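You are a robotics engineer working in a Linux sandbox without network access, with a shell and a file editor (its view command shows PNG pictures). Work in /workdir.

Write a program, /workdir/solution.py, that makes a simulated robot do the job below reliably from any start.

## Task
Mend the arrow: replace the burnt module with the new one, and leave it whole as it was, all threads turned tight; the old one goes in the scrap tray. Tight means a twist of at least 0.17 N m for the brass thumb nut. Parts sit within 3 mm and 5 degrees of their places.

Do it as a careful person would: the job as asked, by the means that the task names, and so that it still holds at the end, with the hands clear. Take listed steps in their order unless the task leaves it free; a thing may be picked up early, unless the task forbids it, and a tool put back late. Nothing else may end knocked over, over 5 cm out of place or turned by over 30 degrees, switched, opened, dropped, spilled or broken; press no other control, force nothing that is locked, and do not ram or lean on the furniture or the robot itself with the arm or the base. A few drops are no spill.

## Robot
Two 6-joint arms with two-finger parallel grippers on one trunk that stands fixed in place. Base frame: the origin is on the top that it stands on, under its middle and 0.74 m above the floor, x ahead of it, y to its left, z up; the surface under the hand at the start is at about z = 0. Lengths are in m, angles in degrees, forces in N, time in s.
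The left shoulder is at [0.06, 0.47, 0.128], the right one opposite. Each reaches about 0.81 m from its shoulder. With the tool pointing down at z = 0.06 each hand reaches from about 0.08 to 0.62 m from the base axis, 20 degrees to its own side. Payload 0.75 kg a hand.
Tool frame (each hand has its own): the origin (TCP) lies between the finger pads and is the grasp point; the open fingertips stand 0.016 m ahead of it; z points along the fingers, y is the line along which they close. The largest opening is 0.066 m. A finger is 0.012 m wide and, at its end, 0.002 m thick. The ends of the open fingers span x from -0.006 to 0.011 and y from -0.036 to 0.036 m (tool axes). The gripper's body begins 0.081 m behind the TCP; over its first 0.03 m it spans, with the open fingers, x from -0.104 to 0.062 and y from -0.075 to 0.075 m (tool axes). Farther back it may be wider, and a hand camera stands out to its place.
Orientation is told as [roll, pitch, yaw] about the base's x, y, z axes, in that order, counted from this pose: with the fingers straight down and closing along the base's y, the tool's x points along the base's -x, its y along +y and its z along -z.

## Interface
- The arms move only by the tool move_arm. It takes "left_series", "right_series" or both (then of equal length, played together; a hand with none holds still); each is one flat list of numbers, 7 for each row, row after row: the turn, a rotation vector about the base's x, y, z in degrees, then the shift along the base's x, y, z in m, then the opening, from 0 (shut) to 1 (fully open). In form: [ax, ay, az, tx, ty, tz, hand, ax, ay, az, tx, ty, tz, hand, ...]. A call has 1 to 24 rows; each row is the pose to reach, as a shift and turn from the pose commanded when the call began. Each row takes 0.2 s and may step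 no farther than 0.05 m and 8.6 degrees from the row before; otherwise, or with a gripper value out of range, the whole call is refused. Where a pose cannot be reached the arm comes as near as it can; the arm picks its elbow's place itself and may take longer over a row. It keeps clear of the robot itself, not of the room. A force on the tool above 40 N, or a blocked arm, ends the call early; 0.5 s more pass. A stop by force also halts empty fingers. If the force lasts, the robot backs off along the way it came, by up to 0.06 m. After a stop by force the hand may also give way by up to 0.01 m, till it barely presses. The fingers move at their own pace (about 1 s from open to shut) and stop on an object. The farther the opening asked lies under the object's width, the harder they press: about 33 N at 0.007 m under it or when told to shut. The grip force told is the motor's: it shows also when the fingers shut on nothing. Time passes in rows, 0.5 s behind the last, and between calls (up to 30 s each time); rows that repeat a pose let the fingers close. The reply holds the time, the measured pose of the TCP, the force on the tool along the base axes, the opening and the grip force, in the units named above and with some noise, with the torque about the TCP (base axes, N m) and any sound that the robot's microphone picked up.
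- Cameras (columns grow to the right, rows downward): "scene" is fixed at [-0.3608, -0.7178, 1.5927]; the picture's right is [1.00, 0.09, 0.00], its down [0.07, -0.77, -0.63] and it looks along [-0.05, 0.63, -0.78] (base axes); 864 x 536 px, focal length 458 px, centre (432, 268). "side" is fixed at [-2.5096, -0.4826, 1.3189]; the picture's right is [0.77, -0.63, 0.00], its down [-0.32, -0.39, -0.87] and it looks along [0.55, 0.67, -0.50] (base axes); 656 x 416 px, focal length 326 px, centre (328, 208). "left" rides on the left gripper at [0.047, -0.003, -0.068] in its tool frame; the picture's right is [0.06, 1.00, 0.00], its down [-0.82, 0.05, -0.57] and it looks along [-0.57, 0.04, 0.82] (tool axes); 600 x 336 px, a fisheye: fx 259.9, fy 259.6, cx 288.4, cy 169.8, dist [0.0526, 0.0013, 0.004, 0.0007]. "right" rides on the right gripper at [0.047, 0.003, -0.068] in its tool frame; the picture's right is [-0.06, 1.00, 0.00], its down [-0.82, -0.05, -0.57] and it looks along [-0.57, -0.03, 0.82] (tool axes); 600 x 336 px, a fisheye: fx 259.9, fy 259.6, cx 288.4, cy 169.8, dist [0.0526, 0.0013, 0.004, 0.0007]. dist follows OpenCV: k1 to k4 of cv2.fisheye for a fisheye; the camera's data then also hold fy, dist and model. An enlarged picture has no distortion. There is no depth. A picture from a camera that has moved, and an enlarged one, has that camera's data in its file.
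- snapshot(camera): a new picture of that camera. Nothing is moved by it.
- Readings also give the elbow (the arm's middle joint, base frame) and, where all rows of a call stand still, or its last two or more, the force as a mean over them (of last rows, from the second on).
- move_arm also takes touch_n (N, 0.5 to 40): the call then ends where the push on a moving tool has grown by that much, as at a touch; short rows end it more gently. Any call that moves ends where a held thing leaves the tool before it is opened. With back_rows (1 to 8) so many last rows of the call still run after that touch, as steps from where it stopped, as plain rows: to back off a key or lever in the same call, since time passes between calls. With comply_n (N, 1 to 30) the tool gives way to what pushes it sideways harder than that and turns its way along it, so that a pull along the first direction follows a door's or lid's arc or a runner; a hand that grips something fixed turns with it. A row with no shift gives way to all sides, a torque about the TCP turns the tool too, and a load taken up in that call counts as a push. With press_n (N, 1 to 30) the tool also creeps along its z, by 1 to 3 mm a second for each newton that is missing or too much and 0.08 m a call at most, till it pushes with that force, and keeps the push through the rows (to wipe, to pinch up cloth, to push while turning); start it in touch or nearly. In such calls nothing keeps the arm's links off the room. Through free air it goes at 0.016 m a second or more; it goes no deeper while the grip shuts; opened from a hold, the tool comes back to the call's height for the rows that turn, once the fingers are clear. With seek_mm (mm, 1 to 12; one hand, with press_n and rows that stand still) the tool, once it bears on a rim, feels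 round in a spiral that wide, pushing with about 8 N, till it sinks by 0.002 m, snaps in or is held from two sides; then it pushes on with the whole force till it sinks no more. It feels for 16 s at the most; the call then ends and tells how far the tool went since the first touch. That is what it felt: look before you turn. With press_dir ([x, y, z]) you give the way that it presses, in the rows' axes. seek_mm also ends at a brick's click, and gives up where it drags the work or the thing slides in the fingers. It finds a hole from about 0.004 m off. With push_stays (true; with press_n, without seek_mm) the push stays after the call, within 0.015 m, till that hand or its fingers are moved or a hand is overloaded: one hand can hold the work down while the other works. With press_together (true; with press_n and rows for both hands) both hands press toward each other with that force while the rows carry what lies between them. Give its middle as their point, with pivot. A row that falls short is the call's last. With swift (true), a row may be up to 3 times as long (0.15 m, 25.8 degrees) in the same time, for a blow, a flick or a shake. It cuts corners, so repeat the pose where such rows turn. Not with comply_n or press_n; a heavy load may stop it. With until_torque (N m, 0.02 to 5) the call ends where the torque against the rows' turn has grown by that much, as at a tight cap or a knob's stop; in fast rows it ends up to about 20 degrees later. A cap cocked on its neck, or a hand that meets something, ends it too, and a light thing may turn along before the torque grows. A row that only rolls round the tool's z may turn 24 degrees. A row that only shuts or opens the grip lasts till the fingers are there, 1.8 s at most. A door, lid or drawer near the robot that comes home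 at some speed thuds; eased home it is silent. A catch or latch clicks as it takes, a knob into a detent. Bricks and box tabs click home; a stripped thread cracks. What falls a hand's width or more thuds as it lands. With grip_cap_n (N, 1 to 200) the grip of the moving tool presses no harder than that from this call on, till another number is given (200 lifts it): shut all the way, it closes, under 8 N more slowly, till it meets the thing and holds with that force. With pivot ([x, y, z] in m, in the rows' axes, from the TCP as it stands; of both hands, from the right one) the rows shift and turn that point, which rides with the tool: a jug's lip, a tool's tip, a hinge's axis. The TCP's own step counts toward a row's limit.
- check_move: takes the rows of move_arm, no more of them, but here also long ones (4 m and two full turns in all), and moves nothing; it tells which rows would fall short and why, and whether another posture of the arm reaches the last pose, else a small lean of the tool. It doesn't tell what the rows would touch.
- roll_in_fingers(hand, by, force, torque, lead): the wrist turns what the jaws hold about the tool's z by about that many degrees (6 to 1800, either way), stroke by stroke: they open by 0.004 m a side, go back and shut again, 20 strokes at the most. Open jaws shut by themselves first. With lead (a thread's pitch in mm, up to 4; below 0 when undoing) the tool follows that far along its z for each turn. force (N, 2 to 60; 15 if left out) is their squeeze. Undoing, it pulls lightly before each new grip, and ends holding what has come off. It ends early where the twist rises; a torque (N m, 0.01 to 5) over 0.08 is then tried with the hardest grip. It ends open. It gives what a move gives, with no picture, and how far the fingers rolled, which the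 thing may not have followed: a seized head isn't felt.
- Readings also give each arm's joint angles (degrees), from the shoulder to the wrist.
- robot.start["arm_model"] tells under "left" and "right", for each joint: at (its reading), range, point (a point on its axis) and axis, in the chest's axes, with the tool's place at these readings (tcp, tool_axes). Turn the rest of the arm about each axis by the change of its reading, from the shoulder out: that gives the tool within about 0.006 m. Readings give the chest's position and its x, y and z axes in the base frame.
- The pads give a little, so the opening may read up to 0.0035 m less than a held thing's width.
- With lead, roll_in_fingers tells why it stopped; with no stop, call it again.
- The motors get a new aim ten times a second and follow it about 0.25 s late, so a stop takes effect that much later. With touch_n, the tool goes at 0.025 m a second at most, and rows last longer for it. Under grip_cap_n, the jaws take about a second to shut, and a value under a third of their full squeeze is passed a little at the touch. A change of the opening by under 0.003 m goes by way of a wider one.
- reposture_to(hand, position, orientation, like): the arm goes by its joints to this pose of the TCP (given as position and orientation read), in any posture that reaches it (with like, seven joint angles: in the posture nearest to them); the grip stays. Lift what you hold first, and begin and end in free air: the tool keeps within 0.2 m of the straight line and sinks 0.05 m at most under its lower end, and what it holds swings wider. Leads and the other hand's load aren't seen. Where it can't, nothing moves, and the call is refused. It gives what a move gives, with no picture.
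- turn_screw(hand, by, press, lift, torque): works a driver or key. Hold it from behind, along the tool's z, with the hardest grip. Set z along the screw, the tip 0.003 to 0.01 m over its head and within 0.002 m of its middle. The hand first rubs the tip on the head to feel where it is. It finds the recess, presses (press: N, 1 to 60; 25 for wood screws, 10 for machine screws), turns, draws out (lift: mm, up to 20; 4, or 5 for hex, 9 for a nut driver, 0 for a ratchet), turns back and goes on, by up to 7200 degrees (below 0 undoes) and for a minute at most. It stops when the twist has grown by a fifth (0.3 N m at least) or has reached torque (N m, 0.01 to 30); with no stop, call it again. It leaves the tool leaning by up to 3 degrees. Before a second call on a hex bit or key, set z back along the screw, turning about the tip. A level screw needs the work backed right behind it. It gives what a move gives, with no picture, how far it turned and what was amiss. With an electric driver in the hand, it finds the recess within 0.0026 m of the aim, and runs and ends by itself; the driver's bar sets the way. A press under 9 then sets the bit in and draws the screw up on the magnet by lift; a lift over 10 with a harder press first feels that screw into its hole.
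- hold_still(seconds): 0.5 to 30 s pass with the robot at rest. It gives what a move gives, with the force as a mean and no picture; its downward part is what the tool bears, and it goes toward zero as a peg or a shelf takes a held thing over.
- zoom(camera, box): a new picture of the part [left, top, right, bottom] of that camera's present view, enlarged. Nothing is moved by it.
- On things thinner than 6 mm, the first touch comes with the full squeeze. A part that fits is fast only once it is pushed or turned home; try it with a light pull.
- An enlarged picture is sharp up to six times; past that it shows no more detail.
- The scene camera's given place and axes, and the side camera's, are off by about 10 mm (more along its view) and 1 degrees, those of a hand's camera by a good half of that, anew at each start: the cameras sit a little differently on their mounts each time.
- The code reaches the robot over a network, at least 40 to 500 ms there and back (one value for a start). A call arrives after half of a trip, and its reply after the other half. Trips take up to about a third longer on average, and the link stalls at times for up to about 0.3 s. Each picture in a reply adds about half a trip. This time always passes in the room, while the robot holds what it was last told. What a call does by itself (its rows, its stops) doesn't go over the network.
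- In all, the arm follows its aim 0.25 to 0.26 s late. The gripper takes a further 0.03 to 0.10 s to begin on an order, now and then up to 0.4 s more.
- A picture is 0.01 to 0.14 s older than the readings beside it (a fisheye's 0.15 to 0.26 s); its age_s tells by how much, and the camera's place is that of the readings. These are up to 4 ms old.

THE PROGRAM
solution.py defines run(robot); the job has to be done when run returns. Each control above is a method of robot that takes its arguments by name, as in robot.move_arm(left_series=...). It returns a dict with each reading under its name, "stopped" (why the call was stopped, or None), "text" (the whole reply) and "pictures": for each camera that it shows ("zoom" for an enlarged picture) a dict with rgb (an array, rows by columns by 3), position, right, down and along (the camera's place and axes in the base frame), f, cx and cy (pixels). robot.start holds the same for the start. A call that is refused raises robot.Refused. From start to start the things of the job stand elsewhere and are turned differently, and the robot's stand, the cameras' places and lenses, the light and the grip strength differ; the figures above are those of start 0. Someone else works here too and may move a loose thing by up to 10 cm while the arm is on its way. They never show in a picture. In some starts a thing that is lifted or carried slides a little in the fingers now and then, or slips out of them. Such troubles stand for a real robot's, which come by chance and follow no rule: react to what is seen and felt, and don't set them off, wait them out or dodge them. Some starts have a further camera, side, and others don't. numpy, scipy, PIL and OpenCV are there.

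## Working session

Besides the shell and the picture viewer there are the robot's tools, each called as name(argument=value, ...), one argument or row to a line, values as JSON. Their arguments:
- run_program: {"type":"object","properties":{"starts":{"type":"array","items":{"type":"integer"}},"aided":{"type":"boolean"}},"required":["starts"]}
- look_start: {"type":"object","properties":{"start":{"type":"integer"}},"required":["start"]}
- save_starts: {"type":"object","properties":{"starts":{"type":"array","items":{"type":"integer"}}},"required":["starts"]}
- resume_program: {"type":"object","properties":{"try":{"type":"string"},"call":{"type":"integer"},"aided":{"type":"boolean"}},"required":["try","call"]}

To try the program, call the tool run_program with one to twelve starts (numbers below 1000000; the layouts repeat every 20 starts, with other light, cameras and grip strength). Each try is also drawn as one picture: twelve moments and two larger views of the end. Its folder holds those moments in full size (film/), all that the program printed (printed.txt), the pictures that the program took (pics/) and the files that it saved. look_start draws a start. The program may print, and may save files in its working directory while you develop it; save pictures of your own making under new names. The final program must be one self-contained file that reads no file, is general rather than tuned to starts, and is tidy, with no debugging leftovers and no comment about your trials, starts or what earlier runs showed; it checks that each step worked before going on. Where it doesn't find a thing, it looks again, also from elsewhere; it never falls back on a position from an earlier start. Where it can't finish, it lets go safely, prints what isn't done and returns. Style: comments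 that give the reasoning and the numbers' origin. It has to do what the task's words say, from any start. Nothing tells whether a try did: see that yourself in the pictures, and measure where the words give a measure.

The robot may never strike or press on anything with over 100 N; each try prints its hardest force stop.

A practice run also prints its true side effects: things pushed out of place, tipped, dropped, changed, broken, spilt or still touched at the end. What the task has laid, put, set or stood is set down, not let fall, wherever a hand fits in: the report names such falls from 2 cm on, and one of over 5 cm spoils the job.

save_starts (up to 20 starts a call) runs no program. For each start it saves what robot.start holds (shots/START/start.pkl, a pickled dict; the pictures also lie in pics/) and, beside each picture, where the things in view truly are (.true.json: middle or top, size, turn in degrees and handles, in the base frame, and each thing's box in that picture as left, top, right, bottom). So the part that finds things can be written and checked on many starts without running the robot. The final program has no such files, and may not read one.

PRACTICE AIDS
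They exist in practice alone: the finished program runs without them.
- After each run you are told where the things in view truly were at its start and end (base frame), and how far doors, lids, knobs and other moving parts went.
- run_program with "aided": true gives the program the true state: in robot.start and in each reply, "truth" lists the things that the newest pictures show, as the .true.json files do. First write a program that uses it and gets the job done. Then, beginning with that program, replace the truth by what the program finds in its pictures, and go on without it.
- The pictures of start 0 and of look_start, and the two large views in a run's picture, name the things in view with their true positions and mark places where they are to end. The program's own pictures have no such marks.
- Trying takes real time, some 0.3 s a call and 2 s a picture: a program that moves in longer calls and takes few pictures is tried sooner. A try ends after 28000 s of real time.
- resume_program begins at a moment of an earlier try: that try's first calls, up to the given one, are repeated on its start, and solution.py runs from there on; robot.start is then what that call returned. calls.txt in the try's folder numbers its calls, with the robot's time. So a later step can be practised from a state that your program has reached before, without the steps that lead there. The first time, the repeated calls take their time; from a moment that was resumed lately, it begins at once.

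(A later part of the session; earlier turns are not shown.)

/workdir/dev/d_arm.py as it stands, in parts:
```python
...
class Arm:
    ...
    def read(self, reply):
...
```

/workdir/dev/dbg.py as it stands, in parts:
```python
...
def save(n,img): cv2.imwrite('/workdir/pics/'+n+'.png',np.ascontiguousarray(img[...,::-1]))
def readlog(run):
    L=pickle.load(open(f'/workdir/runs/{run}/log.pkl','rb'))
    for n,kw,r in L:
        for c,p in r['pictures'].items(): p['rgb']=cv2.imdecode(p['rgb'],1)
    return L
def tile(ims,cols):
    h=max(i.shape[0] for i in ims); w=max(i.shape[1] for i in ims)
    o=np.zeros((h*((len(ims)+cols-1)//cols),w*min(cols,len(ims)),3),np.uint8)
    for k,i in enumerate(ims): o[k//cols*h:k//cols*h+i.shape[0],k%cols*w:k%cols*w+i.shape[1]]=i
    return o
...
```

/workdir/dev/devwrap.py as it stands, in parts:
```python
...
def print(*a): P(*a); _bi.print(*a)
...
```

```bash
cd /workdir/dev; cat b_vision.py; ls /workdir/runs | tail -15; ls /workdir/runs/040_start212
```

```text
# ---------------------------------------------------------------- pictures

LIGHT, YELLOW, BLUE, RED = range(4)     # the channels in which edges are sought


class View:
    """One picture with its lens. `pose` (camera in the world) and `masked` (pixels covered
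    by the fingers) are filled in by the arm that took it."""

    def __init__(self, data, white=None):
        self.focal = np.array([data['f'], data.get('fy', data['f'])])
        self.middle = np.array([data['cx'], data['cy']]) - 0.5
        self.dist = data.get('dist')
        self.pose = frame(orthonormal([data['right'], data['down'], data['along']]), data['position'])
        rgb = data['rgb'].astype(np.float32)
        self.size = np.array(rgb.shape[1::-1])
        self.masked, self.doubt = np.zeros(rgb.shape[:2], bool), np.zeros(6)
        if white is None:
            # The pale bench fills most of the brighter part of a wide view, so it serves as the
            # white reference against exposure and colour cast.
            grey = rgb.mean(2)
            low, high = np.percentile(grey, [72, 92])
            white = np.maximum(np.median(rgb[(grey >= low) & (grey <= high)], axis=0), 20)
        self.white, self.rgb = white, rgb / np.float32(white)
        r, g, b = self.rgb.transpose(2, 0, 1)
        self.channels = np.stack([(r + g + b) / 3, (r + g) / 2 - b, b - r, r - g])

    def project(self, points):
        """Pixels of points that are given in the camera's frame."""
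        xy, z = points[..., :2], points[..., 2]
        if self.dist is None:
            scale = 1 / np.maximum(z, 1e-4)
        else:
            r = np.linalg.norm(xy, axis=-1) + 1e-12
            t = np.arctan2(r, z)
            scale = t * np.polyval([*self.dist[::-1], 1], t * t) / r
        return xy * scale[..., None] * self.focal + self.middle

    def pixels(self, points):
        return self.project(apply(inverse(self.pose), points))

    def shows(self, pixels):
        inside = ((pixels > 3) & (pixels < self.size - 4)).all(-1)
        if self.dist is not None:       # a fisheye's picture is black beyond about 67 degrees
            inside &= np.linalg.norm((pixels - self.middle) / self.focal, axis=-1) < 1.17
        i = np.clip(np.round(pixels), 0, self.size - 1).astype(int)
        return inside & ~self.masked[i[..., 1], i[..., 0]]

    def sample(self, channel, pixels):
        where = [np.broadcast_to(channel, pixels.shape[:-1]), pixels[..., 1], pixels[..., 0]]
        return map_coordinates(self.channels, where, order=1, mode='nearest')


# An edge model is a table with one row for each point on an edge: its place (3), the edge's
# direction (3), a direction across it (3), and its look (3). The look is a channel, whether that
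# rises (+1) or falls (-1) across the edge or may do either (0), and the least step that counts.

def edge(a, b, across, look, step=2 * MM):
    a, b = np.array(a, float), np.array(b, float)
    count = max(2, int(norm(b - a) / step) + 1)
    rest = np.r_[(b - a) / norm(b - a), across, look]
    return np.hstack([np.linspace(a, b, count), np.tile(rest, (count, 1))])


def ring(centre, radius, look, count=40):
    t = np.arange(count) * 2 * np.pi / count
    out = np.c_[np.cos(t), np.sin(t), 0 * t]
    return np.hstack([np.array(centre) + radius * out, np.cross([0, 0, 1], out), out, np.tile(look, (count, 1))])


def bar_outline(eye, a, b, section, look, step=2 * MM):
    """The two outline edges, seen from `eye`, of a convex section that runs from a to b."""
    a, b, section = np.array(a, float), np.array(b, float), np.array(section, float)
    along = (b - a) / norm(b - a)
    rays = a + section - eye
    rays -= np.outer(rays @ along, along)
    ahead = rays.mean(0)
    bearing = np.arctan2(rays @ np.cross(along, ahead), rays @ ahead)
    return np.vstack([edge(a + section[i], b + section[i], way * np.cross(along, rays[i]) / norm(rays[i]), look, step)
                      for i, way in ((bearing.argmax(), 1), (bearing.argmin(), -1))])


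def outline(eye, corners, look, count=70):
    """The outline of a convex body with these corners, seen from `eye`."""
    rays = corners - eye
    ahead = np.clip(0, rays.min(0), rays.max(0)) + 1e-6 * rays.mean(0)
    right = np.cross(ahead, [0.6, 0.7, 0.1])
    plane = np.c_[rays @ right * norm(ahead), rays @ np.cross(ahead, right)] / (rays @ ahead)[:, None]
    hull = cv2.convexHull(np.float32(plane / abs(plane).max() * 1000), returnPoints=False)[:, 0]
    loop = rays[np.r_[hull, hull[0]]]
    far = np.linalg.norm(loop, axis=1)
    reached = np.r_[0, np.cumsum(np.linalg.norm(np.diff(loop / far[:, None], axis=0), axis=1))]
    i, part = np.divmod(np.interp((np.arange(count) + 0.5) / count * reached[-1], reached, np.arange(len(loop))), 1)
    i = i.astype(int)
    sides = loop[i + 1] - loop[i]
    along = sides / np.linalg.norm(sides, axis=1, keepdims=True)
    points = loop[i] + sides * part[:, None]
    return np.hstack([eye + points, along, np.cross(along, points) / far[i, None], np.tile(look, (count, 1))])


def rounded(width, length, radius, z, count=5):
    """The corners of a level oblong with rounded corners."""
    quarter = np.linspace(0, np.pi / 2, count)
    arc = np.c_[width / 2 - radius * (1 - np.cos(quarter)), length / 2 - radius * (1 - np.sin(quarter)), z + 0 * quarter]
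    return np.vstack([arc * [x, y, 1] for x in (1, -1) for y in (1, -1)])


def behind_box(eye, points, pose, size, margin=0.0):
    """Which points a box (standing on the origin of `pose`) hides from the eye; not those on its near faces."""
    back = inverse(pose @ shift(z=size[2] / 2))
    eye, half = apply(back, eye), np.array(size) / 2 + margin
    rays = apply(back, points) - eye
    rays[abs(rays) < 1e-9] = 1e-9
    a, b = (-half - eye) / rays, (half - eye) / rays
    enter, leave = np.minimum(a, b).max(1), np.maximum(a, b).min(1)
    return (enter < leave) & (leave > 0) & ((1 - enter) * np.linalg.norm(rays, axis=1) > 4 * MM)


def edge_normals(view, pose, rows):
    """Where the rows fall in the picture, with unit vectors along and across each edge."""
    points = apply(pose, rows[:, :3])
    pixels = view.project(points)
    along, across = (view.project(points + 1e-4 * rows[:, i:i + 3] @ pose[:3, :3].T) - pixels for i in (3, 6))
    along /= np.linalg.norm(along, axis=1, keepdims=True) + 1e-12
    normal = along[:, ::-1] * [-1, 1]
    normal *= np.where((normal * across).sum(1) < 0, -1, 1)[:, None]
    return pixels, along, normal


def seek_edges(view, pose, rows, reach):
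    """For each row, the likeliest step in the picture within about `reach` pixels of it."""
    pixels, along, normal = edge_normals(view, pose, rows)
    steps = np.arange(-int(1.5 * reach) - 3, int(1.5 * reach) + 4.0)
    spots = (pixels[:, None, None] + normal[:, None, None] * steps[:, None, None]
             + along[:, None, None] * np.array([-1.5, 0, 1.5])[:, None])
    profile = view.sample(rows[:, 9, None, None], spots).mean(2)
    slope = profile[:, 2:] - profile[:, :-2]
    sign = np.where(rows[:, 10:11] == 0, np.sign(slope[:, 1:-1]), rows[:, 10:11])
    left, top, right = slope[:, :-2] * sign, slope[:, 1:-1] * sign, slope[:, 2:] * sign
    strength = np.clip((left + right) / rows[:, 11:] - 0.5, 0, 1) * (top >= right) * (top > left)
    score = strength * np.sqrt(np.maximum(top, 0)) * np.exp(-0.5 * (steps[2:-2] / reach) ** 2)
    best = np.arange(len(rows)), score.argmax(1)
    left, top, right = left[best], top[best], right[best]
    offset = steps[best[1] + 2] + np.clip(0.5 * (left - right) / np.minimum(left - 2 * top + right, -1e-9), -0.5, 0.5)
    return pixels + normal * offset[:, None], normal, strength[best]


class Fit:
    """A model's pose in the world, as found in pictures. `share` is the part of its visible
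    edge points that lie on an edge, and `count` their number."""

    def __init__(self, pose, share, count, covariance):
        self.pose, self.share, self.count, self.covariance = pose, share, count, covariance


def visible_rows(view, model, pose, hidden_by):
    rows = model(apply(inverse(pose), view.pose[:3, 3]))
    points = apply(pose, rows[:, :3])
    keep = view.shows(view.pixels(points))
    for box in hidden_by:
        keep &= ~behind_box(view.pose[:3, 3], points, *box, margin=1.0 * MM)
    return rows[keep]


def search(view, model, guess, doubt, hidden_by, seed):
    """Draw poses round a guess, keep those whose edges have most contrast, and draw anew round
    them, ever more finely. This takes a fit past the wrong edges that lie near the right ones."""
    draw, mean, to_camera = np.random.default_rng(seed), np.zeros(6), inverse(view.pose)
    spread, weight = doubt, np.linalg.inv(doubt)
    for _ in range(9):
        rows = visible_rows(view, model, guess @ nudge(mean), hidden_by)
        rows = rows[::len(rows) // 110 + 1]
        if len(rows) < 5:
            break
        x = mean + draw.standard_normal((700, 6)) @ np.linalg.cholesky(spread).T
        moved = np.einsum('kij,nj->kni', Rotation.from_rotvec(x[:, 3:]).as_matrix(), rows[:, :3]) + x[:, None, :3]
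        pixels = view.project(apply(to_camera @ guess, moved))
        normal = edge_normals(view, to_camera @ guess @ nudge(mean), rows)[2]
        width = max(0.5 * np.median((pixels * normal).sum(2).std(0)), 0.006 * view.focal[0])
        blurred = np.array([cv2.blur(c, (2 * int(width * 0.7) + 1,) * 2) for c in view.channels])
        outer, inner = (np.clip(np.round(pixels + way * width * normal), 0, view.size - 1).astype(int) for way in (1, -1))
        channel = rows[:, 9].astype(int)
        step = blurred[channel, outer[..., 1], outer[..., 0]] - blurred[channel, inner[..., 1], inner[..., 0]]
        step = np.where(rows[:, 10] == 0, abs(step) / 2, step * rows[:, 10])
        score = (np.clip(step / rows[:, 11], -1, 2) * view.shows(pixels)).mean(1) - 0.004 * ((x @ weight) * x).sum(1)
        best = x[np.argsort(-score)[:35]]
        mean, spread = best.mean(0), np.cov(best.T) + 0.15 * spread
        if width <= 0.006 * view.focal[0]:
            break
    return mean


def fit_edges(shots, guess, doubt, x, hidden_by):
    """Move a model from the pose `guess` nudged by x until its edges lie on those of the pictures."""
    prior = np.linalg.inv(doubt)
    for angle in (0.025, 0.015, 0.009, 0.006, 0.006):     # how far off edges are sought, in radians
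        pose, found = guess @ nudge(x), []
        for view, model in shots:
            rows, to_camera = visible_rows(view, model, pose, hidden_by), inverse(view.pose)
            if len(rows):
                found.append((view, to_camera, rows, *seek_edges(view, to_camera @ pose, rows, angle * view.focal[0])))
        if not found:
            return Fit(guess, 0.0, 0, doubt)

        def misses(six):        # in radians, so that enlarged pictures count alike
            moved = guess @ nudge(six)
            return np.concatenate([((view.project(apply(to_camera @ moved, rows[:, :3])) - spot) * normal).sum(1)
                                   / view.focal[0] for view, to_camera, rows, spot, normal, _ in found])

        strength = np.concatenate([f[-1] for f in found])
        miss = misses(x)
        slopes = np.stack([misses(x + 1e-6 * unit) - miss for unit in np.eye(6)], 1) / 1e-6
        for k in range(5):
            scale = max(0.002, angle / (1.5 + k))
            # Neighbouring points err together, so five of them count as one.
            weight = strength / (1 + (miss / scale) ** 2) ** 2 / scale ** 2 / 5
            information = slopes.T @ (slopes * weight[:, None]) + prior
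            change = -np.linalg.solve(information, slopes.T @ (weight * miss) + prior @ x)
            x, miss = x + change, miss + slopes @ change
    good = (abs(miss) < 0.004) & (strength > 0.2)
    return Fit(guess @ nudge(x), good.mean(), int(good.sum()), np.linalg.inv(information))


def locate(shots, guess, axes, freedom, hidden_by=(), tries=3):
    """The best fit of a model near a guess.

    shots: pairs of a view and a model (a function of the eye's place in the model's frame), all
    taken from one place; freedom: how far the thing may be from the guess, along and about the
    axes of the pose `axes`; hidden_by: (pose, size) of boxes that may stand in the way."""
    view, model = shots[0]
    doubt = 1e-10 * np.eye(6)
    for pivot, amounts in ((axes, freedom), (view.pose, view.doubt)):
        pivot = inverse(guess) @ pivot
        turn = pivot[:3, :3]
        lever = np.block([[turn, np.cross(pivot[:3, 3], turn.T).T], [np.zeros((3, 3)), turn]]) * amounts
        doubt += lever @ lever.T
    fits = [fit_edges(shots, guess, doubt, np.zeros(6), hidden_by)]
    for seed in range(tries):
        if seed and max(fit.share for fit in fits) > 0.9:
            break
        fits.append(fit_edges(shots, guess, doubt, search(view, model, guess, doubt, hidden_by, seed), hidden_by))
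    return max(fits, key=lambda fit: fit.share * fit.count)


def grid(*axes):
    return np.stack(np.meshgrid(*axes, indexing='ij'), -1).reshape(-1, len(axes))


# The outline of one finger in the tool's frame, y counted outward from its pad. It was
# triangulated from pictures at several openings: the outer edge on the camera's side, the tip,
# and the pad's edge on the far side.
FINGER_BACK = np.array([(8.4, 1.55, 16), (14.29, 15.16, -14)]) * MM
FINGER_TIP = np.array([(8.4, -0.05, 16), (-1.4, -0.1, 16)]) * MM
FINGER_FAR = np.array([(-1.4, -0.14, 16), (-16.14, 4.02, -24)]) * MM
# A generous polygon round all that a finger covers in its hand's picture.
FINGER_COVER = np.array([(-2.5, -1, 16), (9.5, -1, 17), (9.5, 2, 17), (17, 17, -17), (25, 17, -30), (25, 120, -30),
                         (0, 120, -90), (-40, 7, -90)]) * MM


def on_finger(points, way, opening):
    return (points + [0, opening / 2, 0]) * [1, way, 1]


def finger_model(opening):
    rows = []
    for way in (1, -1):
        for ends, part, out, step in ((FINGER_BACK, (0.05, 0.9), (1, 0, 0), 1.2), (FINGER_TIP, (0.2, 0.8), (0, -way, 0), 0.5),
                                      (FINGER_FAR, (0.05, 1.0), (0, -way, 0), 1.5)):
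            a, b = on_finger(ends, way, opening)
            rows.append(edge(a + (b - a) * part[0], a + (b - a) * part[1], out, (LIGHT, 1, 0.1), step * MM))
    return lambda eye: np.vstack(rows)


def find_mount(pictures, told):
    """The camera's true pose in the tool's frame, from (view, opening) pairs that show the bare
    fingers. The told mount is off by some 5 mm and half a degree."""
    shots = []
    for view, opening in pictures:
        view.pose, view.doubt, view.masked = told, np.zeros(6), np.zeros_like(view.masked)
        shots.append((view, finger_model(opening)))
    fit = locate(shots, np.eye(4), told, amounts(7, 7, 7, 0.7, 0.7, 0.7), tries=5)
    return inverse(fit.pose) @ told, fit


def mask_fingers(view, mount, opening):
    mask = np.zeros(view.masked.shape, np.uint8)
    for way in (1, -1):
        corners = on_finger(FINGER_COVER, way, opening)
        outline = np.vstack([np.linspace(a, b, 12) for a, b in zip(corners, np.roll(corners, -1, 0))])
        pixels = np.clip(view.project(apply(inverse(mount), outline)), -5000, 5000)
        cv2.fillPoly(mask, [pixels.round().astype(np.int32)], 1)
    view.masked = mask > 0
037_start100
038_start100
039_start100
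040_start201
040_start202
040_start204
040_start205
040_start207
040_start208
040_start210
040_start211
040_start212
040_start213
040_start214
040_start217
calls.txt
film
film.png
fits.pkl
log.pkl
pics
printed.txt
solution.py
step0.pkl
trace.txt
```

```bash
cd /workdir/runs; grep -av "fit#\|settle" 040_start212/trace.txt | sed -n '/CHECKPOINT 0/,$p' | grep -av "  roll\|off_seat" | cut -c1-220 | tail -40; cat 040_start212/printed.txt | tail -20
```

```text
[201] plan thumb nut 80 places -> None 
Trying again: the thumb nut cannot be gripped where it lies.
[201] RECOVER [('arrow sig', [0.19, 0.085, 0.024], -53.0, 0), ('grey hood', [0.234, 0.025, 0.026], -53.0, 0), ('new modul', [0.297, -0.16, 0.01], -135.0, 0), ('brass thu', [0.468, 0.026, 0.012], 167.0, 90), ('scrap tra',
[202] travel left (433.1,45.6,103.4,y-158.2,t20.0) miss [ 0.89 -1.26  2.43 -0.3  -0.23 -0.02] q [  49.   31.   71.   -3.   57. -111.] sag [ 0.04 -1.42 -0.04  0.26 -0.3  -0.03] 
[203] FOUND thumb nut (456.3,10.4,13.2,y65.1,t90.0) back 0.439 
[203] plan thumb nut 80 places -> None 
Trying again: the thumb nut cannot be gripped where it lies.
[203] RECOVER [('arrow sig', [0.19, 0.085, 0.024], -53.0, 0), ('grey hood', [0.234, 0.025, 0.026], -53.0, 0), ('new modul', [0.297, -0.16, 0.01], -135.0, 0), ('brass thu', [0.468, 0.026, 0.012], 167.0, 90), ('scrap tra',
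[204] travel left (433.1,45.4,103.4,y-157.0,t20.0) miss [-0.96  1.19 -1.85  0.04  0.24  0.24] q [  49.   31.   72.   -3.   56. -110.] sag [ 0.04 -1.31 -0.55  0.16 -0.1  -0.23] 
[205] FOUND thumb nut (456.2,10.5,13.1,y58.0,t90.0) back 0.439 
[205] plan thumb nut 80 places -> None 
Trying again: the thumb nut cannot be gripped where it lies.
[205] RECOVER [('arrow sig', [0.19, 0.085, 0.024], -53.0, 0), ('grey hood', [0.234, 0.025, 0.026], -53.0, 0), ('new modul', [0.297, -0.16, 0.01], -135.0, 0), ('brass thu', [0.468, 0.026, 0.012], 167.0, 90), ('scrap tra',
[206] travel left (433.1,45.5,103.4,y-155.8,t20.0) miss [-1.33  0.49 -1.94  0.19  0.07 -0.51] q [  49.   31.   72.   -3.   56. -109.] sag [ 0.04 -1.26 -0.98  0.05  0.1   0.3 ] 
[207] FOUND thumb nut (456.3,10.8,13.2,y56.2,t90.0) back 0.439 
[207] plan thumb nut 80 places -> None 
Traceback (most recent call last):
  File "solution.py", line 1900, in g
    try: f(job)
         ~^^^^^
  File "solution.py", line 1624, in undo_nut
    self.park(self.nut)
    ~~~~~~~~~^^^^^^^^^^
  File "solution.py", line 1470, in park
    self.bring(thing, places, lambda arm: self.put_down(arm, places()), self.arms)
    ~~~~~~~~~~^^^^^^^^^^^^^^^^^^^^^^^^^^^^^^^^^^^^^^^^^^^^^^^^^^^^^^^^^^^^^^^^^^^^
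  File "solution.py", line 1464, in bring
    return self.persist(action, 10)
           ~~~~~~~~~~~~^^^^^^^^^^^^
  File "solution.py", line 1116, in persist
    return action(attempt)
  File "solution.py", line 1462, in action
    return put(holder or self.take(thing, places, arms, leans))
                         ~~~~~~~~~^^^^^^^^^^^^^^^^^^^^^^^^^^^^
  File "solution.py", line 1452, in take
    raise Trouble(f'the {thing.name} cannot be gripped where it lies')
<run_path>.Trouble: the thumb nut cannot be gripped where it lies
[207] RECOVER [('arrow sig', [0.19, 0.085, 0.024], -53.0, 0), ('grey hood', [0.234, 0.025, 0.026], -53.0, 0), ('new modul', [0.297, -0.16, 0.01], -135.0, 0), ('brass thu', [0.468, 0.026, 0.012], 167.0, 90), ('scrap tra',
[209] travel left (260.0,446.6,220.0,y0.0,t0.0) miss [-0.15 -0.69  6.77 -0.21 -1.84  0.25] q [  7. -31. 119.  -3.  89.   7.] sag [-0.18  0.   -0.54  0.05  0.25 -0.16] 
Stopped: the thumb nut cannot be gripped where it lies. Not done: taking off the thumb nut; taking off the hood; putting the burnt module in the scrap tray; fitting the new module; putting the hood back; tightening the t
  File "solution.py", line 1624, in undo_nut
    self.park(self.nut)
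    ~~~~~~~~~^^^^^^^^^^
  File "solution.py", line 1470, in park
    self.bring(thing, places, lambda arm: self.put_down(arm, places()), self.arms)
    ~~~~~~~~~~^^^^^^^^^^^^^^^^^^^^^^^^^^^^^^^^^^^^^^^^^^^^^^^^^^^^^^^^^^^^^^^^^^^^
  File "solution.py", line 1464, in bring
    return self.persist(action, 10)
           ~~~~~~~~~~~~^^^^^^^^^^^^
  File "solution.py", line 1116, in persist
    return action(attempt)
  File "solution.py", line 1462, in action
    return put(holder or self.take(thing, places, arms, leans))
                         ~~~~~~~~~^^^^^^^^^^^^^^^^^^^^^^^^^^^^
  File "solution.py", line 1452, in take
    raise Trouble(f'the {thing.name} cannot be gripped where it lies')
<run_path>.Trouble: the thumb nut cannot be gripped where it lies
[207] RECOVER [('arrow sig', [0.19, 0.085, 0.024], -53.0, 0), ('grey hood', [0.234, 0.025, 0.026], -53.0, 0), ('new modul', [0.297, -0.16, 0.01], -135.0, 0), ('brass thu', [0.468, 0.026, 0.012], 167.0, 90), ('scrap tra', [0.395, -0.065, 0.012], -90.0, 0), ('marked cl', [0.32, -0.48, 0.005], -90.0, 0), ('gel glue ', [0.435, -0.675, 0.061], -90.0, 0)] 
[209] travel left (260.0,446.6,220.0,y0.0,t0.0) miss [-0.15 -0.69  6.77 -0.21 -1.84  0.25] q [  7. -31. 119.  -3.  89.   7.] sag [-0.18  0.   -0.54  0.05  0.25 -0.16] 
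Stopped: the thumb nut cannot be gripped where it lies. Not done: taking off the thumb nut; taking off the hood; putting the burnt module in the scrap tray; fitting the new module; putting the hood back; tightening the thumb nut; clearing the hands.
```

View /workdir/runs/040_start212/film.png

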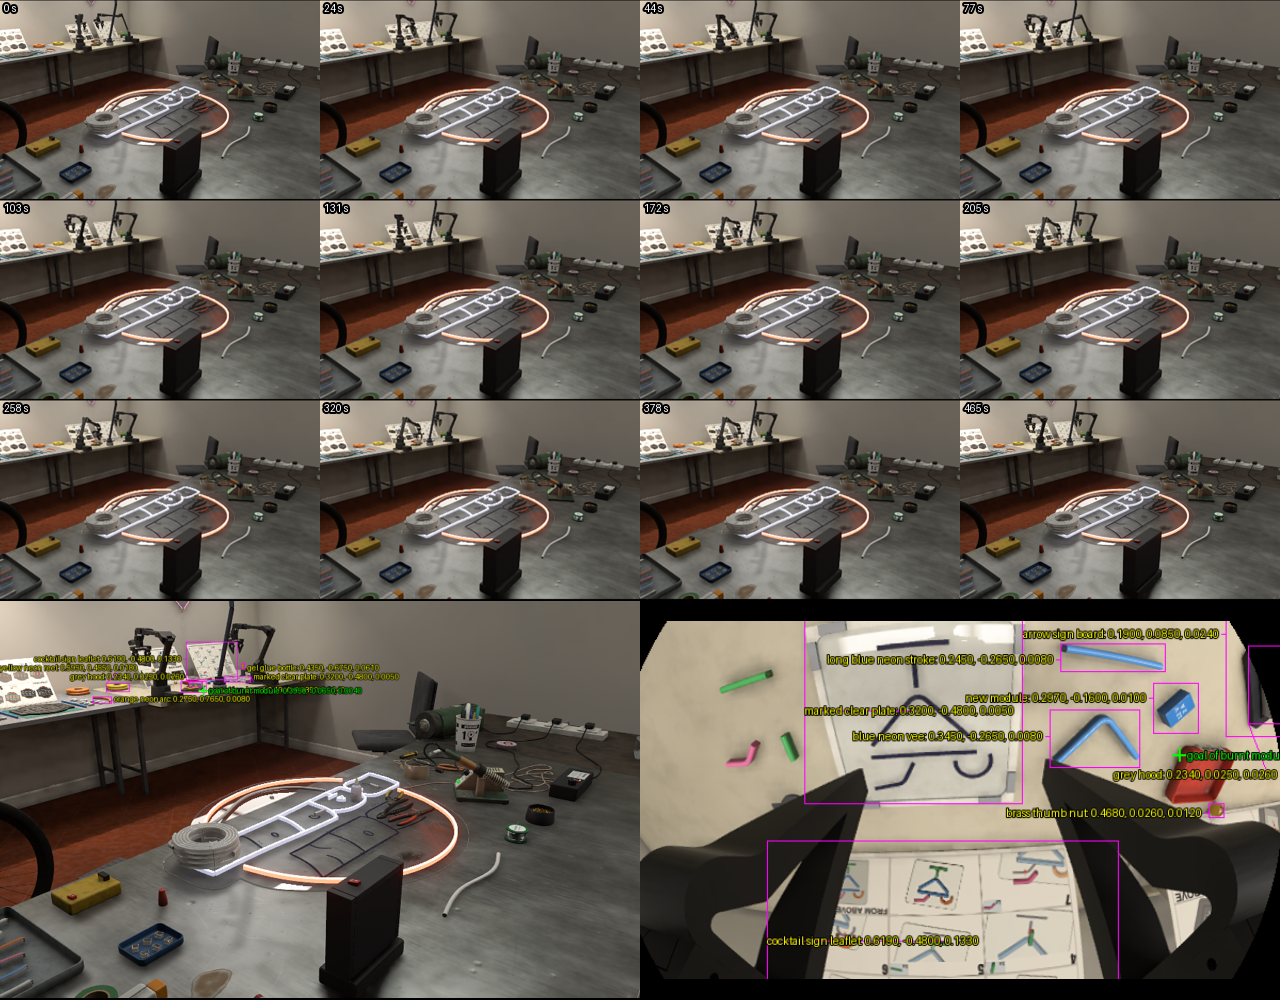

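```bash
cd /workdir/dev; cat dbg.py | head -60; cat lib.py off.py; grep -av "fit#\|settle" ../runs/040_start212/trace.txt | sed -n '/CHECKPOINT 0/,$p' | grep -av "  roll\|off_seat" | cut -c1-200 | sed -n '18,48p'
```

```text
import pickle, cv2, numpy as np
np.set_printoptions(suppress=True,linewidth=200,precision=2)
def save(n,img): cv2.imwrite('/workdir/pics/'+n+'.png',np.ascontiguousarray(img[...,::-1]))
def readlog(run):
    L=pickle.load(open(f'/workdir/runs/{run}/log.pkl','rb'))
    for n,kw,r in L:
        for c,p in r['pictures'].items(): p['rgb']=cv2.imdecode(p['rgb'],1)
    return L
def tile(ims,cols):
    h=max(i.shape[0] for i in ims); w=max(i.shape[1] for i in ims)
    o=np.zeros((h*((len(ims)+cols-1)//cols),w*min(cols,len(ims)),3),np.uint8)
    for k,i in enumerate(ims): o[k//cols*h:k//cols*h+i.shape[0],k%cols*w:k%cols*w+i.shape[1]]=i
    return o
def overlay(view,pose,model,sc=1.0,img=None,text='',col=(255,0,255),hidden_by=()):
    if img is None:
        img=np.clip(view.rgb*210,0,255).astype(np.uint8); img[view.masked,2]=90
        img=cv2.resize(img,None,fx=sc,fy=sc,interpolation=cv2.INTER_CUBIC)
    if model is not None:
        rows=model(apply(inverse(pose),view.pose[:3,3])); P=apply(pose,rows[:,:3]); uv=view.pixels(P); ok=view.shows(uv)
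        for box in hidden_by: ok&=~behind_box(view.pose[:3,3],P,*box,margin=.0015)
        if ok.any():
            rows=rows[ok]; uv=uv[ok]
            q,n,w=seek_edges(view,inverse(view.pose)@pose,rows,0.006*view.focal[0]); good=(abs(((q-uv)*n).sum(1))/view.focal[0]<.004)&(w>.2)
            for p,g in zip((uv+.5)*sc-.5,good): cv2.circle(img,tuple(np.round(p*16).astype(int)),14,(0,255,0) if g else col,-1,cv2.LINE_AA,4)
    if text: cv2.putText(img,text,(4,img.shape[0]-6),0,.45,(255,255,0),1,cv2.LINE_AA)
    return img
def bundle(items,make,p0,sig,reaches=(.03,.02,.012,.008,.006,.006),posesig=(.01,.01,.01,.1,.1,.1)):
    # items: [views, pose, hidden(pose)->boxes, tag]; make(p,tag)->model ; rows must keep their count for fixed eye
    from scipy.optimize import least_squares
    names=list(p0); p=np.array([p0[k] for k in names],float); pp=p.copy(); sg=np.array([sig.get(k,5.) if isinstance(sig,dict) else sig for k in names])
    D=lambda p:dict(zip(names,p))
    for ang in reaches:
        F=[]
        for k,(views,pose,hid,tag) in enumerate(items):
            for v in views:
                eye=apply(inverse(pose),v.pose[:3,3]); rows=make(D(p),tag)(eye); P=apply(pose,rows[:,:3]); keep=v.shows(v.pixels(P))
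                for box in hid(pose): keep&=~behind_box(v.pose[:3,3],P,*box,margin=.001)
                if not keep.any(): continue
                spot,nrm,w=seek_edges(v,inverse(v.pose)@pose,rows[keep],ang*v.focal[0])
                G=[]
                for j in range(len(p)):
                    r2=make(D(p+np.eye(len(p))[j]*1e-3),tag)(eye)
                    G.append((r2[keep,:3]-rows[keep,:3])/1e-3 if len(r2)==len(rows) and abs(r2[:,:3]-rows[:,:3]).max()<1e-4 else np.zeros((keep.sum(),3)))
                F.append((k,v,rows[keep,:3],np.array(G),spot,nrm,w))
        n=len(p); x=np.zeros(n+6*len(items))
        def res(f,dp,six):
            k,v,P,G,spot,nrm,w=f
            return ((v.pixels(apply(items[k][1]@nudge(six),P+np.einsum('j,jni->ni',dp,G)))-spot)*nrm).sum(1)/v.focal[0]
        Js=[];rs=[]
        for f in F:
            r0=res(f,np.zeros(n),np.zeros(6)); J=np.zeros((len(r0),len(x)))
            for j in range(n): J[:,j]=(res(f,np.eye(n)[j]*1e-3,np.zeros(6))-r0)/1e-3
            for j in range(6): J[:,n+6*f[0]+j]=(res(f,np.zeros(n),np.eye(6)[j]*1e-6)-r0)/1e-6
            Js.append(J); rs.append(r0)
        J=np.vstack(Js); r0=np.concatenate(rs); w0=np.concatenate([f[-1] for f in F]); pr=np.r_[1/sg**2,np.tile(1/np.array(posesig)**2,len(items))]; x0=np.r_[p-pp,np.zeros(len(x)-n)]
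        for it in range(8):
            r=r0+J@x; sc=max(.002,ang/(1+it*.5)); w=w0/(1+(r/sc)**2)**2/sc**2/5; H=J.T@(J*w[:,None])+np.diag(pr)
            x=x-np.linalg.solve(H,J.T@(w*r)+pr*(x+x0))
        p=p+x[:n]
        for k in range(len(items)): items[k][1]=items[k][1]@nudge(x[n+6*k:n+6*k+6])
for f in ('a_base','b_vision','c_things','d_arm','dbg'): exec(open('/workdir/dev/'+f+'.py').read())
import pickle
class Fake:
    def __init__(s,L): s.start=L[0][2]
def cmds(L,side):
    A=Arm(Fake(L),side); C=frame(DOWN[:3,:3],A.pose[:3,3]); out=[]
    for i,(n,kw,r) in enumerate(L):
        if n=='move_arm' and kw.get(side+'_series'):
            s=np.array(kw[side+'_series']).reshape(-1,7)
            C=frame(spin(*s[-1,:3]*DEG)[:3,:3]@C[:3,:3],C[:3,3]+s[-1,3:6])
            q0=A.q; A.read(r); qc=A.joints_for(C,A.q)
            out.append((i,q0,A.q,qc,r))
    return out
import glob,os,pickle
for f in ('a_base','b_vision','c_things','d_arm','e_job','f_steps','dbg'): exec(open('/workdir/dev/'+f+'.py').read())
_w=open('/workdir/dev/devwrap.py').read()
exec(_w[_w.index('_THINGS='):_w.index('def truth')]); exec(_w[_w.index('def ps('):_w.index('def _wrap')]); _Job=Job
U=np.array([1000]*3+[57.3]*3)
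def state(run,step):
    d=glob.glob(f'/workdir/runs/{run}*')[0]
    return _restore(None,pickle.load(open(f'{d}/step{step}.pkl','rb')))
[129]   nut height 2.76 board (180.9,80.8,0.7,y-54.4,t0.3) 
[140] GRIP thumb nut left 0.0238 (203.9,6.3,66.6,y142.9,t0.6) 
[140]   nut height 3.49 board (181.2,81.0,0.9,y-54.4,t0.3) 
[157] GRIP thumb nut left 0.0238 (203.6,5.2,65.4,y142.9,t0.6) 
[157]   nut height 4.26 board (180.8,79.6,0.5,y-54.6,t0.3) 
[170] GRIP thumb nut left 0.0242 (203.0,6.9,65.6,y142.6,t0.7) 
[170]   nut height 5.19 board (180.7,80.0,0.8,y-54.4,t0.2) 
[178] GRIP thumb nut left 0.0234 (204.1,6.4,67.1,y142.8,t0.2) 
[178]   nut height 5.44 board (180.7,82.2,0.7,y-54.5,t0.2) 
[182]   held True [  1.33   0.22 -20.4 ] tilt 0.4 
[182]   over_seat [  1.15  -0.16  11.45   0.45  -0.09 -70.47] 
[184]   STOP stopped in row 11 (left hand): the held thing left the tool; the commanded pose is now the measured one
Trying again: the thumb nut slipped out of the fingers.
[186] RECOVER [('arrow sig', [0.19, 0.085, 0.024], -53.0, 0), ('grey hood', [0.234, 0.025, 0.026], -53.0, 0), ('new modul', [0.297, -0.16, 0.01], -135.0, 0), ('brass thu', [0.468, 0.026, 0.012], 167.0
[187] travel left (321.0,97.1,110.0,y72.5,t0.0) miss [-1.25  1.42 -7.1   0.91  0.78  0.03] q [ 55.  23.  83.  -3.  75. 127.] sag [ 0.03 -1.16 -0.32 -0.18 -0.3   0.07] 
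[190] travel left (433.9,47.0,103.4,y-166.0,t20.0) miss [-1.78  1.16 -1.24  0.34 -0.22 -0.16] q [  49.   31.   72.   -3.   56. -119.] sag [-0.16 -0.86 -1.04  0.26  0.02 -0.07] 
[191] FOUND thumb nut (456.1,10.8,13.2,y70.1,t90.0) back 0.439 <5s>
[191] plan thumb nut 80 places -> None 
Trying again: the thumb nut cannot be gripped where it lies.
[191] RECOVER [('arrow sig', [0.19, 0.085, 0.024], -53.0, 0), ('grey hood', [0.234, 0.025, 0.026], -53.0, 0), ('new modul', [0.297, -0.16, 0.01], -135.0, 0), ('brass thu', [0.468, 0.026, 0.012], 167.0
[192] travel left (432.9,45.8,103.4,y-164.8,t20.0) miss [ 0.35 -0.21 -0.45  0.23  0.16  0.05] q [  49.   31.   71.   -3.   57. -118.] sag [-0.16 -1.14 -0.58  0.32 -0.44 -0.14] 
[193] FOUND thumb nut (456.1,10.6,13.2,y64.2,t90.0) back 0.439 
[193] plan thumb nut 80 places -> None 
Trying again: the thumb nut cannot be gripped where it lies.
[193] RECOVER [('arrow sig', [0.19, 0.085, 0.024], -53.0, 0), ('grey hood', [0.234, 0.025, 0.026], -53.0, 0), ('new modul', [0.297, -0.16, 0.01], -135.0, 0), ('brass thu', [0.468, 0.026, 0.012], 167.0
[194] travel left (433.0,45.7,103.4,y-163.4,t20.0) miss [ 0.9  -1.99 -1.09 -0.57  0.   -0.27] q [  49.   31.   72.   -2.   56. -117.] sag [-0.16 -1.36 -0.52 -0.26  0.15  0.41] 
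[195] FOUND thumb nut (456.1,10.5,13.3,y62.7,t90.0) back 0.439 
[195] plan thumb nut 80 places -> None 
Trying again: the thumb nut cannot be gripped where it lies.
[195] RECOVER [('arrow sig', [0.19, 0.085, 0.024], -53.0, 0), ('grey hood', [0.234, 0.025, 0.026], -53.0, 0), ('new modul', [0.297, -0.16, 0.01], -135.0, 0), ('brass thu', [0.468, 0.026, 0.012], 167.0
[196] travel left (433.0,45.5,103.4,y-162.2,t20.0) miss [ 0.59  1.27 -1.26  0.06  0.13  0.38] q [  49.   31.   72.   -3.   57. -115.] sag [-0.05 -1.38 -0.7  -0.22  0.22  0.12] 
```

```bash
cd /workdir/dev; cat > t60.py <<'E'
exec(open('lib.py').read())
L=readlog('040_start212')
ims=[]
for i in (182,188,189,191):
    for c,p in L[i][2]['pictures'].items(): ims.append(p['rgb']); print(i,L[i][0],c)
save('a',tile(ims,2))
print(L[184][2]['text'][:1500])
import numpy as np
print(np.array(L[184][1]['left_series']).reshape(-1,7).round(3))
E
python3 t60.py; cd ../runs; for d in 0[23]* 040*; do if [ -f $d/trace.txt ]; then f=$d/trace.txt; else f=$d/printed.txt; fi; grep -aH "left the tool\|slipped" $f | cut -c1-150; done | head -40
```

```text
182 snapshot left
188 snapshot left
191 snapshot left
clock: 415.8
left_position: [0.3307, 0.0975, 0.0888]
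left_orientation: [-2.9, -1.0, 71.3]
left_wrist_force: [0.9, -0.8, 0.1]
left_wrist_torque: [-0.1, 0.01, -0.05]
left_opening: 0.0
left_finger_force: 23.7
left_joint angles: [55.1, 22.4, 0.0, 85.9, -2.6, 69.9, 127.2]
left_elbow: [0.157, 0.331, 0.3829]
right_position: [0.275, -0.4401, 0.2298]
right_orientation: [3.6, -5.9, 1.6]
right_wrist_force: [-0.3, 0.4, -0.4]
right_wrist_torque: [-0.01, -0.01, 0.01]
right_opening: 0.0659
right_finger_force: 0.0
right_joint angles: [4.9, -31.1, 0.0, 118.7, 3.3, 86.4, 3.1]
right_elbow: [-0.0441, -0.4789, 0.416]
left joints allow a turn about the tool's z of: [300.0, -40.0]
chest position: [0.0001, 0.0001, 0.1281]
chest axes: [[1.0, 0.0, 0.0], [0.0, 1.0, 0.0], [0.0, 0.0, 1.0]]
stopped in row 11 (left hand): the held thing left the tool; the commanded pose is now the measured one
[[ 0.   -0.02  0.07  0.    0.    0.01  0.  ]
 [ 0.   -0.02  0.07  0.    0.    0.01  0.  ]
 [ 0.   -0.02  0.07  0.    0.    0.01  0.  ]
 [ 1.    0.19  0.13  0.03  0.02  0.01  0.  ]
 [ 1.38  0.24  0.01  0.05  0.04  0.01  0.  ]
 [ 1.59  0.25  0.    0.07  0.06  0.01  0.  ]
 [ 1.64  0.17  0.1   0.1   0.08  0.01  0.  ]
 [ 1.56  0.    0.27  0.12  0.1   0.01  0.  ]
 [ 1.56  0.    0.27  0.12  0.1   0.01  0.  ]
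 [ 1.56  0.    0.27  0.12  0.1   0.01  0.  ]
 [ 2.54  0.72  0.19  0.12  0.1  -0.01  0.  ]
 [ 2.54  0.75  0.12  0.12  0.1  -0.02  0.  ]
 [ 2.52  0.76  0.06  0.12  0.1  -0.03  0.  ]
 [ 2.48  0.78 -0.01  0.12  0.1  -0.04  0.  ]
 [ 2.48  0.78 -0.01  0.12  0.1  -0.04  0.  ]
 [ 2.48  0.78 -0.01  0.12  0.1  -0.04  0.  ]
 [ 2.48  0.78 -0.01  0.12  0.1  -0.04  0.  ]]
026_start16/trace.txt:[91]   STOP stopped in row 16 (left hand): the held thing left the tool; the commanded pose is now the measured one
026_start16/trace.txt:[92]   STOP stopped in row 3 (left hand): the held thing left the tool; the commanded pose is now the measured one
026_start16/trace.txt:    raise Slipped(f'the {thing.name} slipped out of the fingers')
026_start16/trace.txt:<run_path>.Slipped: the thumb nut slipped out of the fingers
026_start16/trace.txt:Stopped: the thumb nut slipped out of the fingers. Not done: x; clearing the hands.
040_start210/trace.txt:Trying again: the thumb nut slipped out of the fingers.
040_start212/trace.txt:[184]   STOP stopped in row 11 (left hand): the held thing left the tool; the commanded pose is now the measured one
040_start212/trace.txt:Trying again: the thumb nut slipped out of the fingers.
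```

View /workdir/pics/a.png

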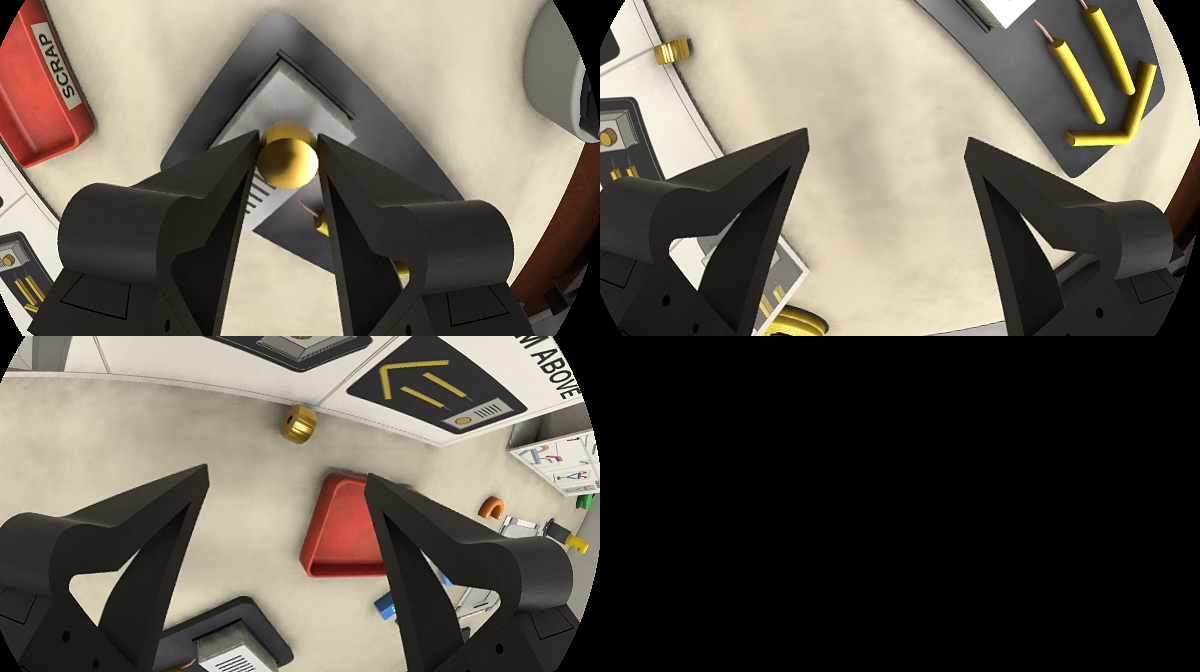

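```bash
cd /workdir/runs; grep -av "fit#\|settle" 040_start210/trace.txt | sed -n '/===== fit_nut/,/RECOVER/p' | grep -av "off_seat" | cut -c1-175 | tail -32; for d in 040*; do echo $d $(grep -a "TWIST" $d/trace.txt | cut -d' ' -f3) ; grep -av "fit#\|settle" $d/trace.txt | sed -n '/===== fit_nut/,$p' | grep -a "roll\|GRIP" | tail -9 | awk '/GRIP/{printf " | "; next}{s=$0; sub(/.*T \[/,"",s); sub(/\].*/,"",s); n=split(s,a," "); printf "%s(%s) ", a[n], $NF*1000}'; echo; done
```

```text
[413]   roll -10 -> (171.2,56.2,61.3,y146.9,t0.3) J6 -134.8 lead -0.19 F [-1.3  1.3  0.8] T [-0.03 -0.07  0.17] op 0.0234 
[414]   roll -10 -> (171.2,56.3,61.2,y137.2,t0.3) J6 -144.4 lead -0.53 F [-1.6  1.2  1.2] T [ 0.02 -0.08  0.14] op 0.0234 
[425] GRIP thumb nut left 0.024 (171.6,55.8,63.4,y66.2,t0.4) 
[425]   nut height 0.16 board (168.1,135.5,0.8,y-69.1,t0.3) 
[426]   roll -10 -> (171.5,55.9,63.5,y56.4,t0.5) J6 134.5 lead -0.02 F [ 0.3 -3.5  0.4] T [-0.08 -0.15  0.16] op 0.024 
[427]   roll -10 -> (171.5,56.0,63.6,y46.3,t0.5) J6 124.4 lead 0.06 F [-0.8  1.1  0.1] T [-0.27 -0.14  0.1 ] op 0.024 
[428]   roll -10 -> (171.4,56.1,63.7,y36.4,t0.5) J6 114.5 lead -0.01 F [ 0.9 -2.4  0.1] T [-0.18 -0.1   0.11] op 0.024 
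[429]   roll -10 -> (171.4,56.2,63.7,y26.4,t0.5) J6 104.5 lead -0.03 F [-0.8  0.6 -0.1] T [-0.24 -0.08  0.13] op 0.024 
[430]   roll -10 -> (171.5,56.2,63.8,y16.5,t0.4) J6 94.6 lead -0.15 F [-0.4  0.8  0.9] T [-0.33 -0.1   0.09] op 0.024 
[431]   roll -10 -> (171.5,56.3,63.8,y6.3,t0.5) J6 84.4 lead 0.10 F [ 0.6 -2.1 -0.2] T [-0.14 -0.06  0.12] op 0.024 
[432]   roll -10 -> (171.0,56.4,63.9,y-3.6,t0.6) J6 74.4 lead 0.04 F [ 0.2 -3.6  0. ] T [-0.13 -0.17  0.1 ] op 0.024 
[433]   roll -10 -> (170.8,56.5,63.9,y-13.7,t0.7) J6 64.3 lead 0.16 F [ 1.1 -3.7  0.2] T [ 0.27 -0.01  0.14] op 0.024 
[434]   roll -10 -> (170.6,56.7,64.0,y-23.7,t0.8) J6 54.2 lead 0.25 F [-1.   1.2  0. ] T [-0.14 -0.15  0.1 ] op 0.024 
[435]   roll -10 -> (171.0,56.5,64.0,y-33.8,t0.7) J6 44.1 lead 0.36 F [-1.4  0.   0.6] T [-0.01 -0.12  0.1 ] op 0.024 
[436]   roll -10 -> (171.0,56.6,64.1,y-43.7,t0.7) J6 34.3 lead 0.21 F [-1.1  3.7  0.2] T [-0.06 -0.13  0.05] op 0.024 
[437]   roll -10 -> (171.0,56.7,64.3,y-53.6,t0.7) J6 24.4 lead 0.11 F [-0.7  0.6 -0.4] T [-0.04 -0.15  0.1 ] op 0.024 
[438]   roll -10 -> (171.2,56.5,64.2,y-63.8,t0.7) J6 14.1 lead 0.34 F [-0.6  0.6 -0.3] T [-0.12 -0.04  0.14] op 0.024 
[439]   roll -10 -> (171.3,56.6,64.3,y-73.6,t0.8) J6 4.3 lead 0.19 F [-0.5 -1.4  0.1] T [-0.1  -0.16  0.21] op 0.024 
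[440]   roll -10 -> (171.4,56.7,64.4,y-83.1,t0.8) J6 -5.2 lead -0.30 F [ 0.1 -0.2  0.1] T [-0.09 -0.19  0.3 ] op 0.024 
[441]   press left 5 -> (170.4,56.5,62.6,y-83.3,t1.0) F [ 0.1 -1.9  8.2] other [ 1.5 -0.6  1.2] 
[442]   roll -10 -> (170.7,57.3,62.3,y-92.8,t1.1) J6 -15.1 lead -0.13 F [-0.6 -1.4  8. ] T [ 0.15 -0.08  0.25] op 0.0238 
[443]   roll -10 -> (171.3,58.3,62.2,y-102.7,t1.3) J6 -25.1 lead -0.14 F [-1.6  5.7  7.8] T [ 0.12 -0.11  0.31] op 0.0236 
[444]   roll -10 -> (171.6,58.3,61.9,y-112.6,t1.4) J6 -35.1 lead -0.09 F [-2.3  4.7  4.6] T [-0.14 -0.13  0.42] op 0.0236 
[452] GRIP thumb nut left 0.0237 (169.5,54.8,61.5,y66.6,t0.5) 
[452]   nut height -0.13 board (167.2,134.3,1.0,y-69.3,t0.3) 
[453]   press left 5 -> (169.3,54.8,61.5,y66.6,t0.5) F [ 0.5  0.  11.9] other [-1.1  0.4  0.4] 
[454]   roll -10 -> (168.4,53.6,61.4,y57.0,t0.9) J6 135.2 lead -0.30 F [-1.   0.9  8.1] T [0.07 0.05 0.17] op 0.0238 
[455]   roll -10 -> (166.4,52.6,61.4,y47.0,t1.0) J6 125.4 lead -0.46 F [-0.3 -5.3 10.3] T [0.15 0.1  0.33] op 0.0232 
[456]   roll -10 -> (164.1,51.7,61.4,y36.4,t1.3) J6 114.9 lead 0.01 F [-0.8 -6.3 10.6] T [0.24 0.22 0.22] op 0.0222 
[457]   roll -10 -> (161.7,52.0,61.4,y26.5,t1.4) J6 105.2 lead -0.22 F [-2.6 -3.5 10.6] T [ 0.12 -0.07  0.3 ] op 0.0208 
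Trying again: the thumb nut slipped out of the fingers.
[460] RECOVER [('arrow sig', [0.161, 0.135, 0.04], -64.0, 7), ('grey hood', [0.195, 0.068, 0.044], -64.0, 7), ('new modul', [0.207, 0.075, 0.038], -64.0, 7), ('brass thu', [0.
040_start201 0.37
0.13(24) 0.12(24) 0.31(24) 0.26(24) 0.29(23.5) 0.44(23.5)  | 0.19(23.8) 0.49(23.5) 
040_start202 0.31
0.17(23.5) 0.13(23.5) 0.12(23.5) 0.21(23.5) 0.35(23.4) 0.39(23.5)  | 0.17(23.5) 0.43(23.5) 
040_start204 0.35
0.13(24) 0.28(24) 0.35(24) 0.33(23.5) 0.48(23.5)  | 0.26(23.8) 0.39(23.5) 0.49(23.8) 
040_start205 0.33
0.19(23.8) 0.16(23.8) 0.18(23.8) 0.17(23.8) 0.22(23.8) 0.34(23.8) 0.46(24.2)  | 0.43(23.8) 
040_start207 0.31
 | 0.12(23.8)  | 0.11(23.8) 0.2(23.8) 0.23(23.4) 0.43(23.6)  | 0.39(23.4) 
040_start208 0.36
0.1(23.4) 0.13(23.4) 0.14(23.4) 0.11(23.4) 0.21(23.4) 0.28(23.4) 0.51(23.4)  | 0.45(23.7) 
040_start210 0.30
0.23(23.8) 0.22(23.8) 0.2(23.7) 0.29(23.4) 0.44(23.6)  | 0.25(23.8) 0.37(23.6) 0.44(23.8) 
040_start211 0.36
0.13(23.9) 0.2(23.9) 0.28(23.9) 0.18(23.6) 0.42(23.6)  | 0.22(23.9) 0.38(23.6) 0.5(23.6) 
040_start212

040_start213 0.42
0.17(24) 0.18(24) 0.16(24) 0.15(24) 0.19(24) 0.27(24) 0.44(24)  | 0.55(23.6) 
040_start214 0.35
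0.19(23.5) 0.17(23.5) 0.18(23.5) 0.27(23.5) 0.35(23.5) 0.49(23.5)  | 0.18(23.8) 0.49(23.5) 
040_start217 0.34
0.12(23.8) 0.15(23.8) 0.2(23.8) 0.34(23.8) 0.33(24.1) 0.19(23.5) 0.43(23.5)  | 0.4(24.1) 
```

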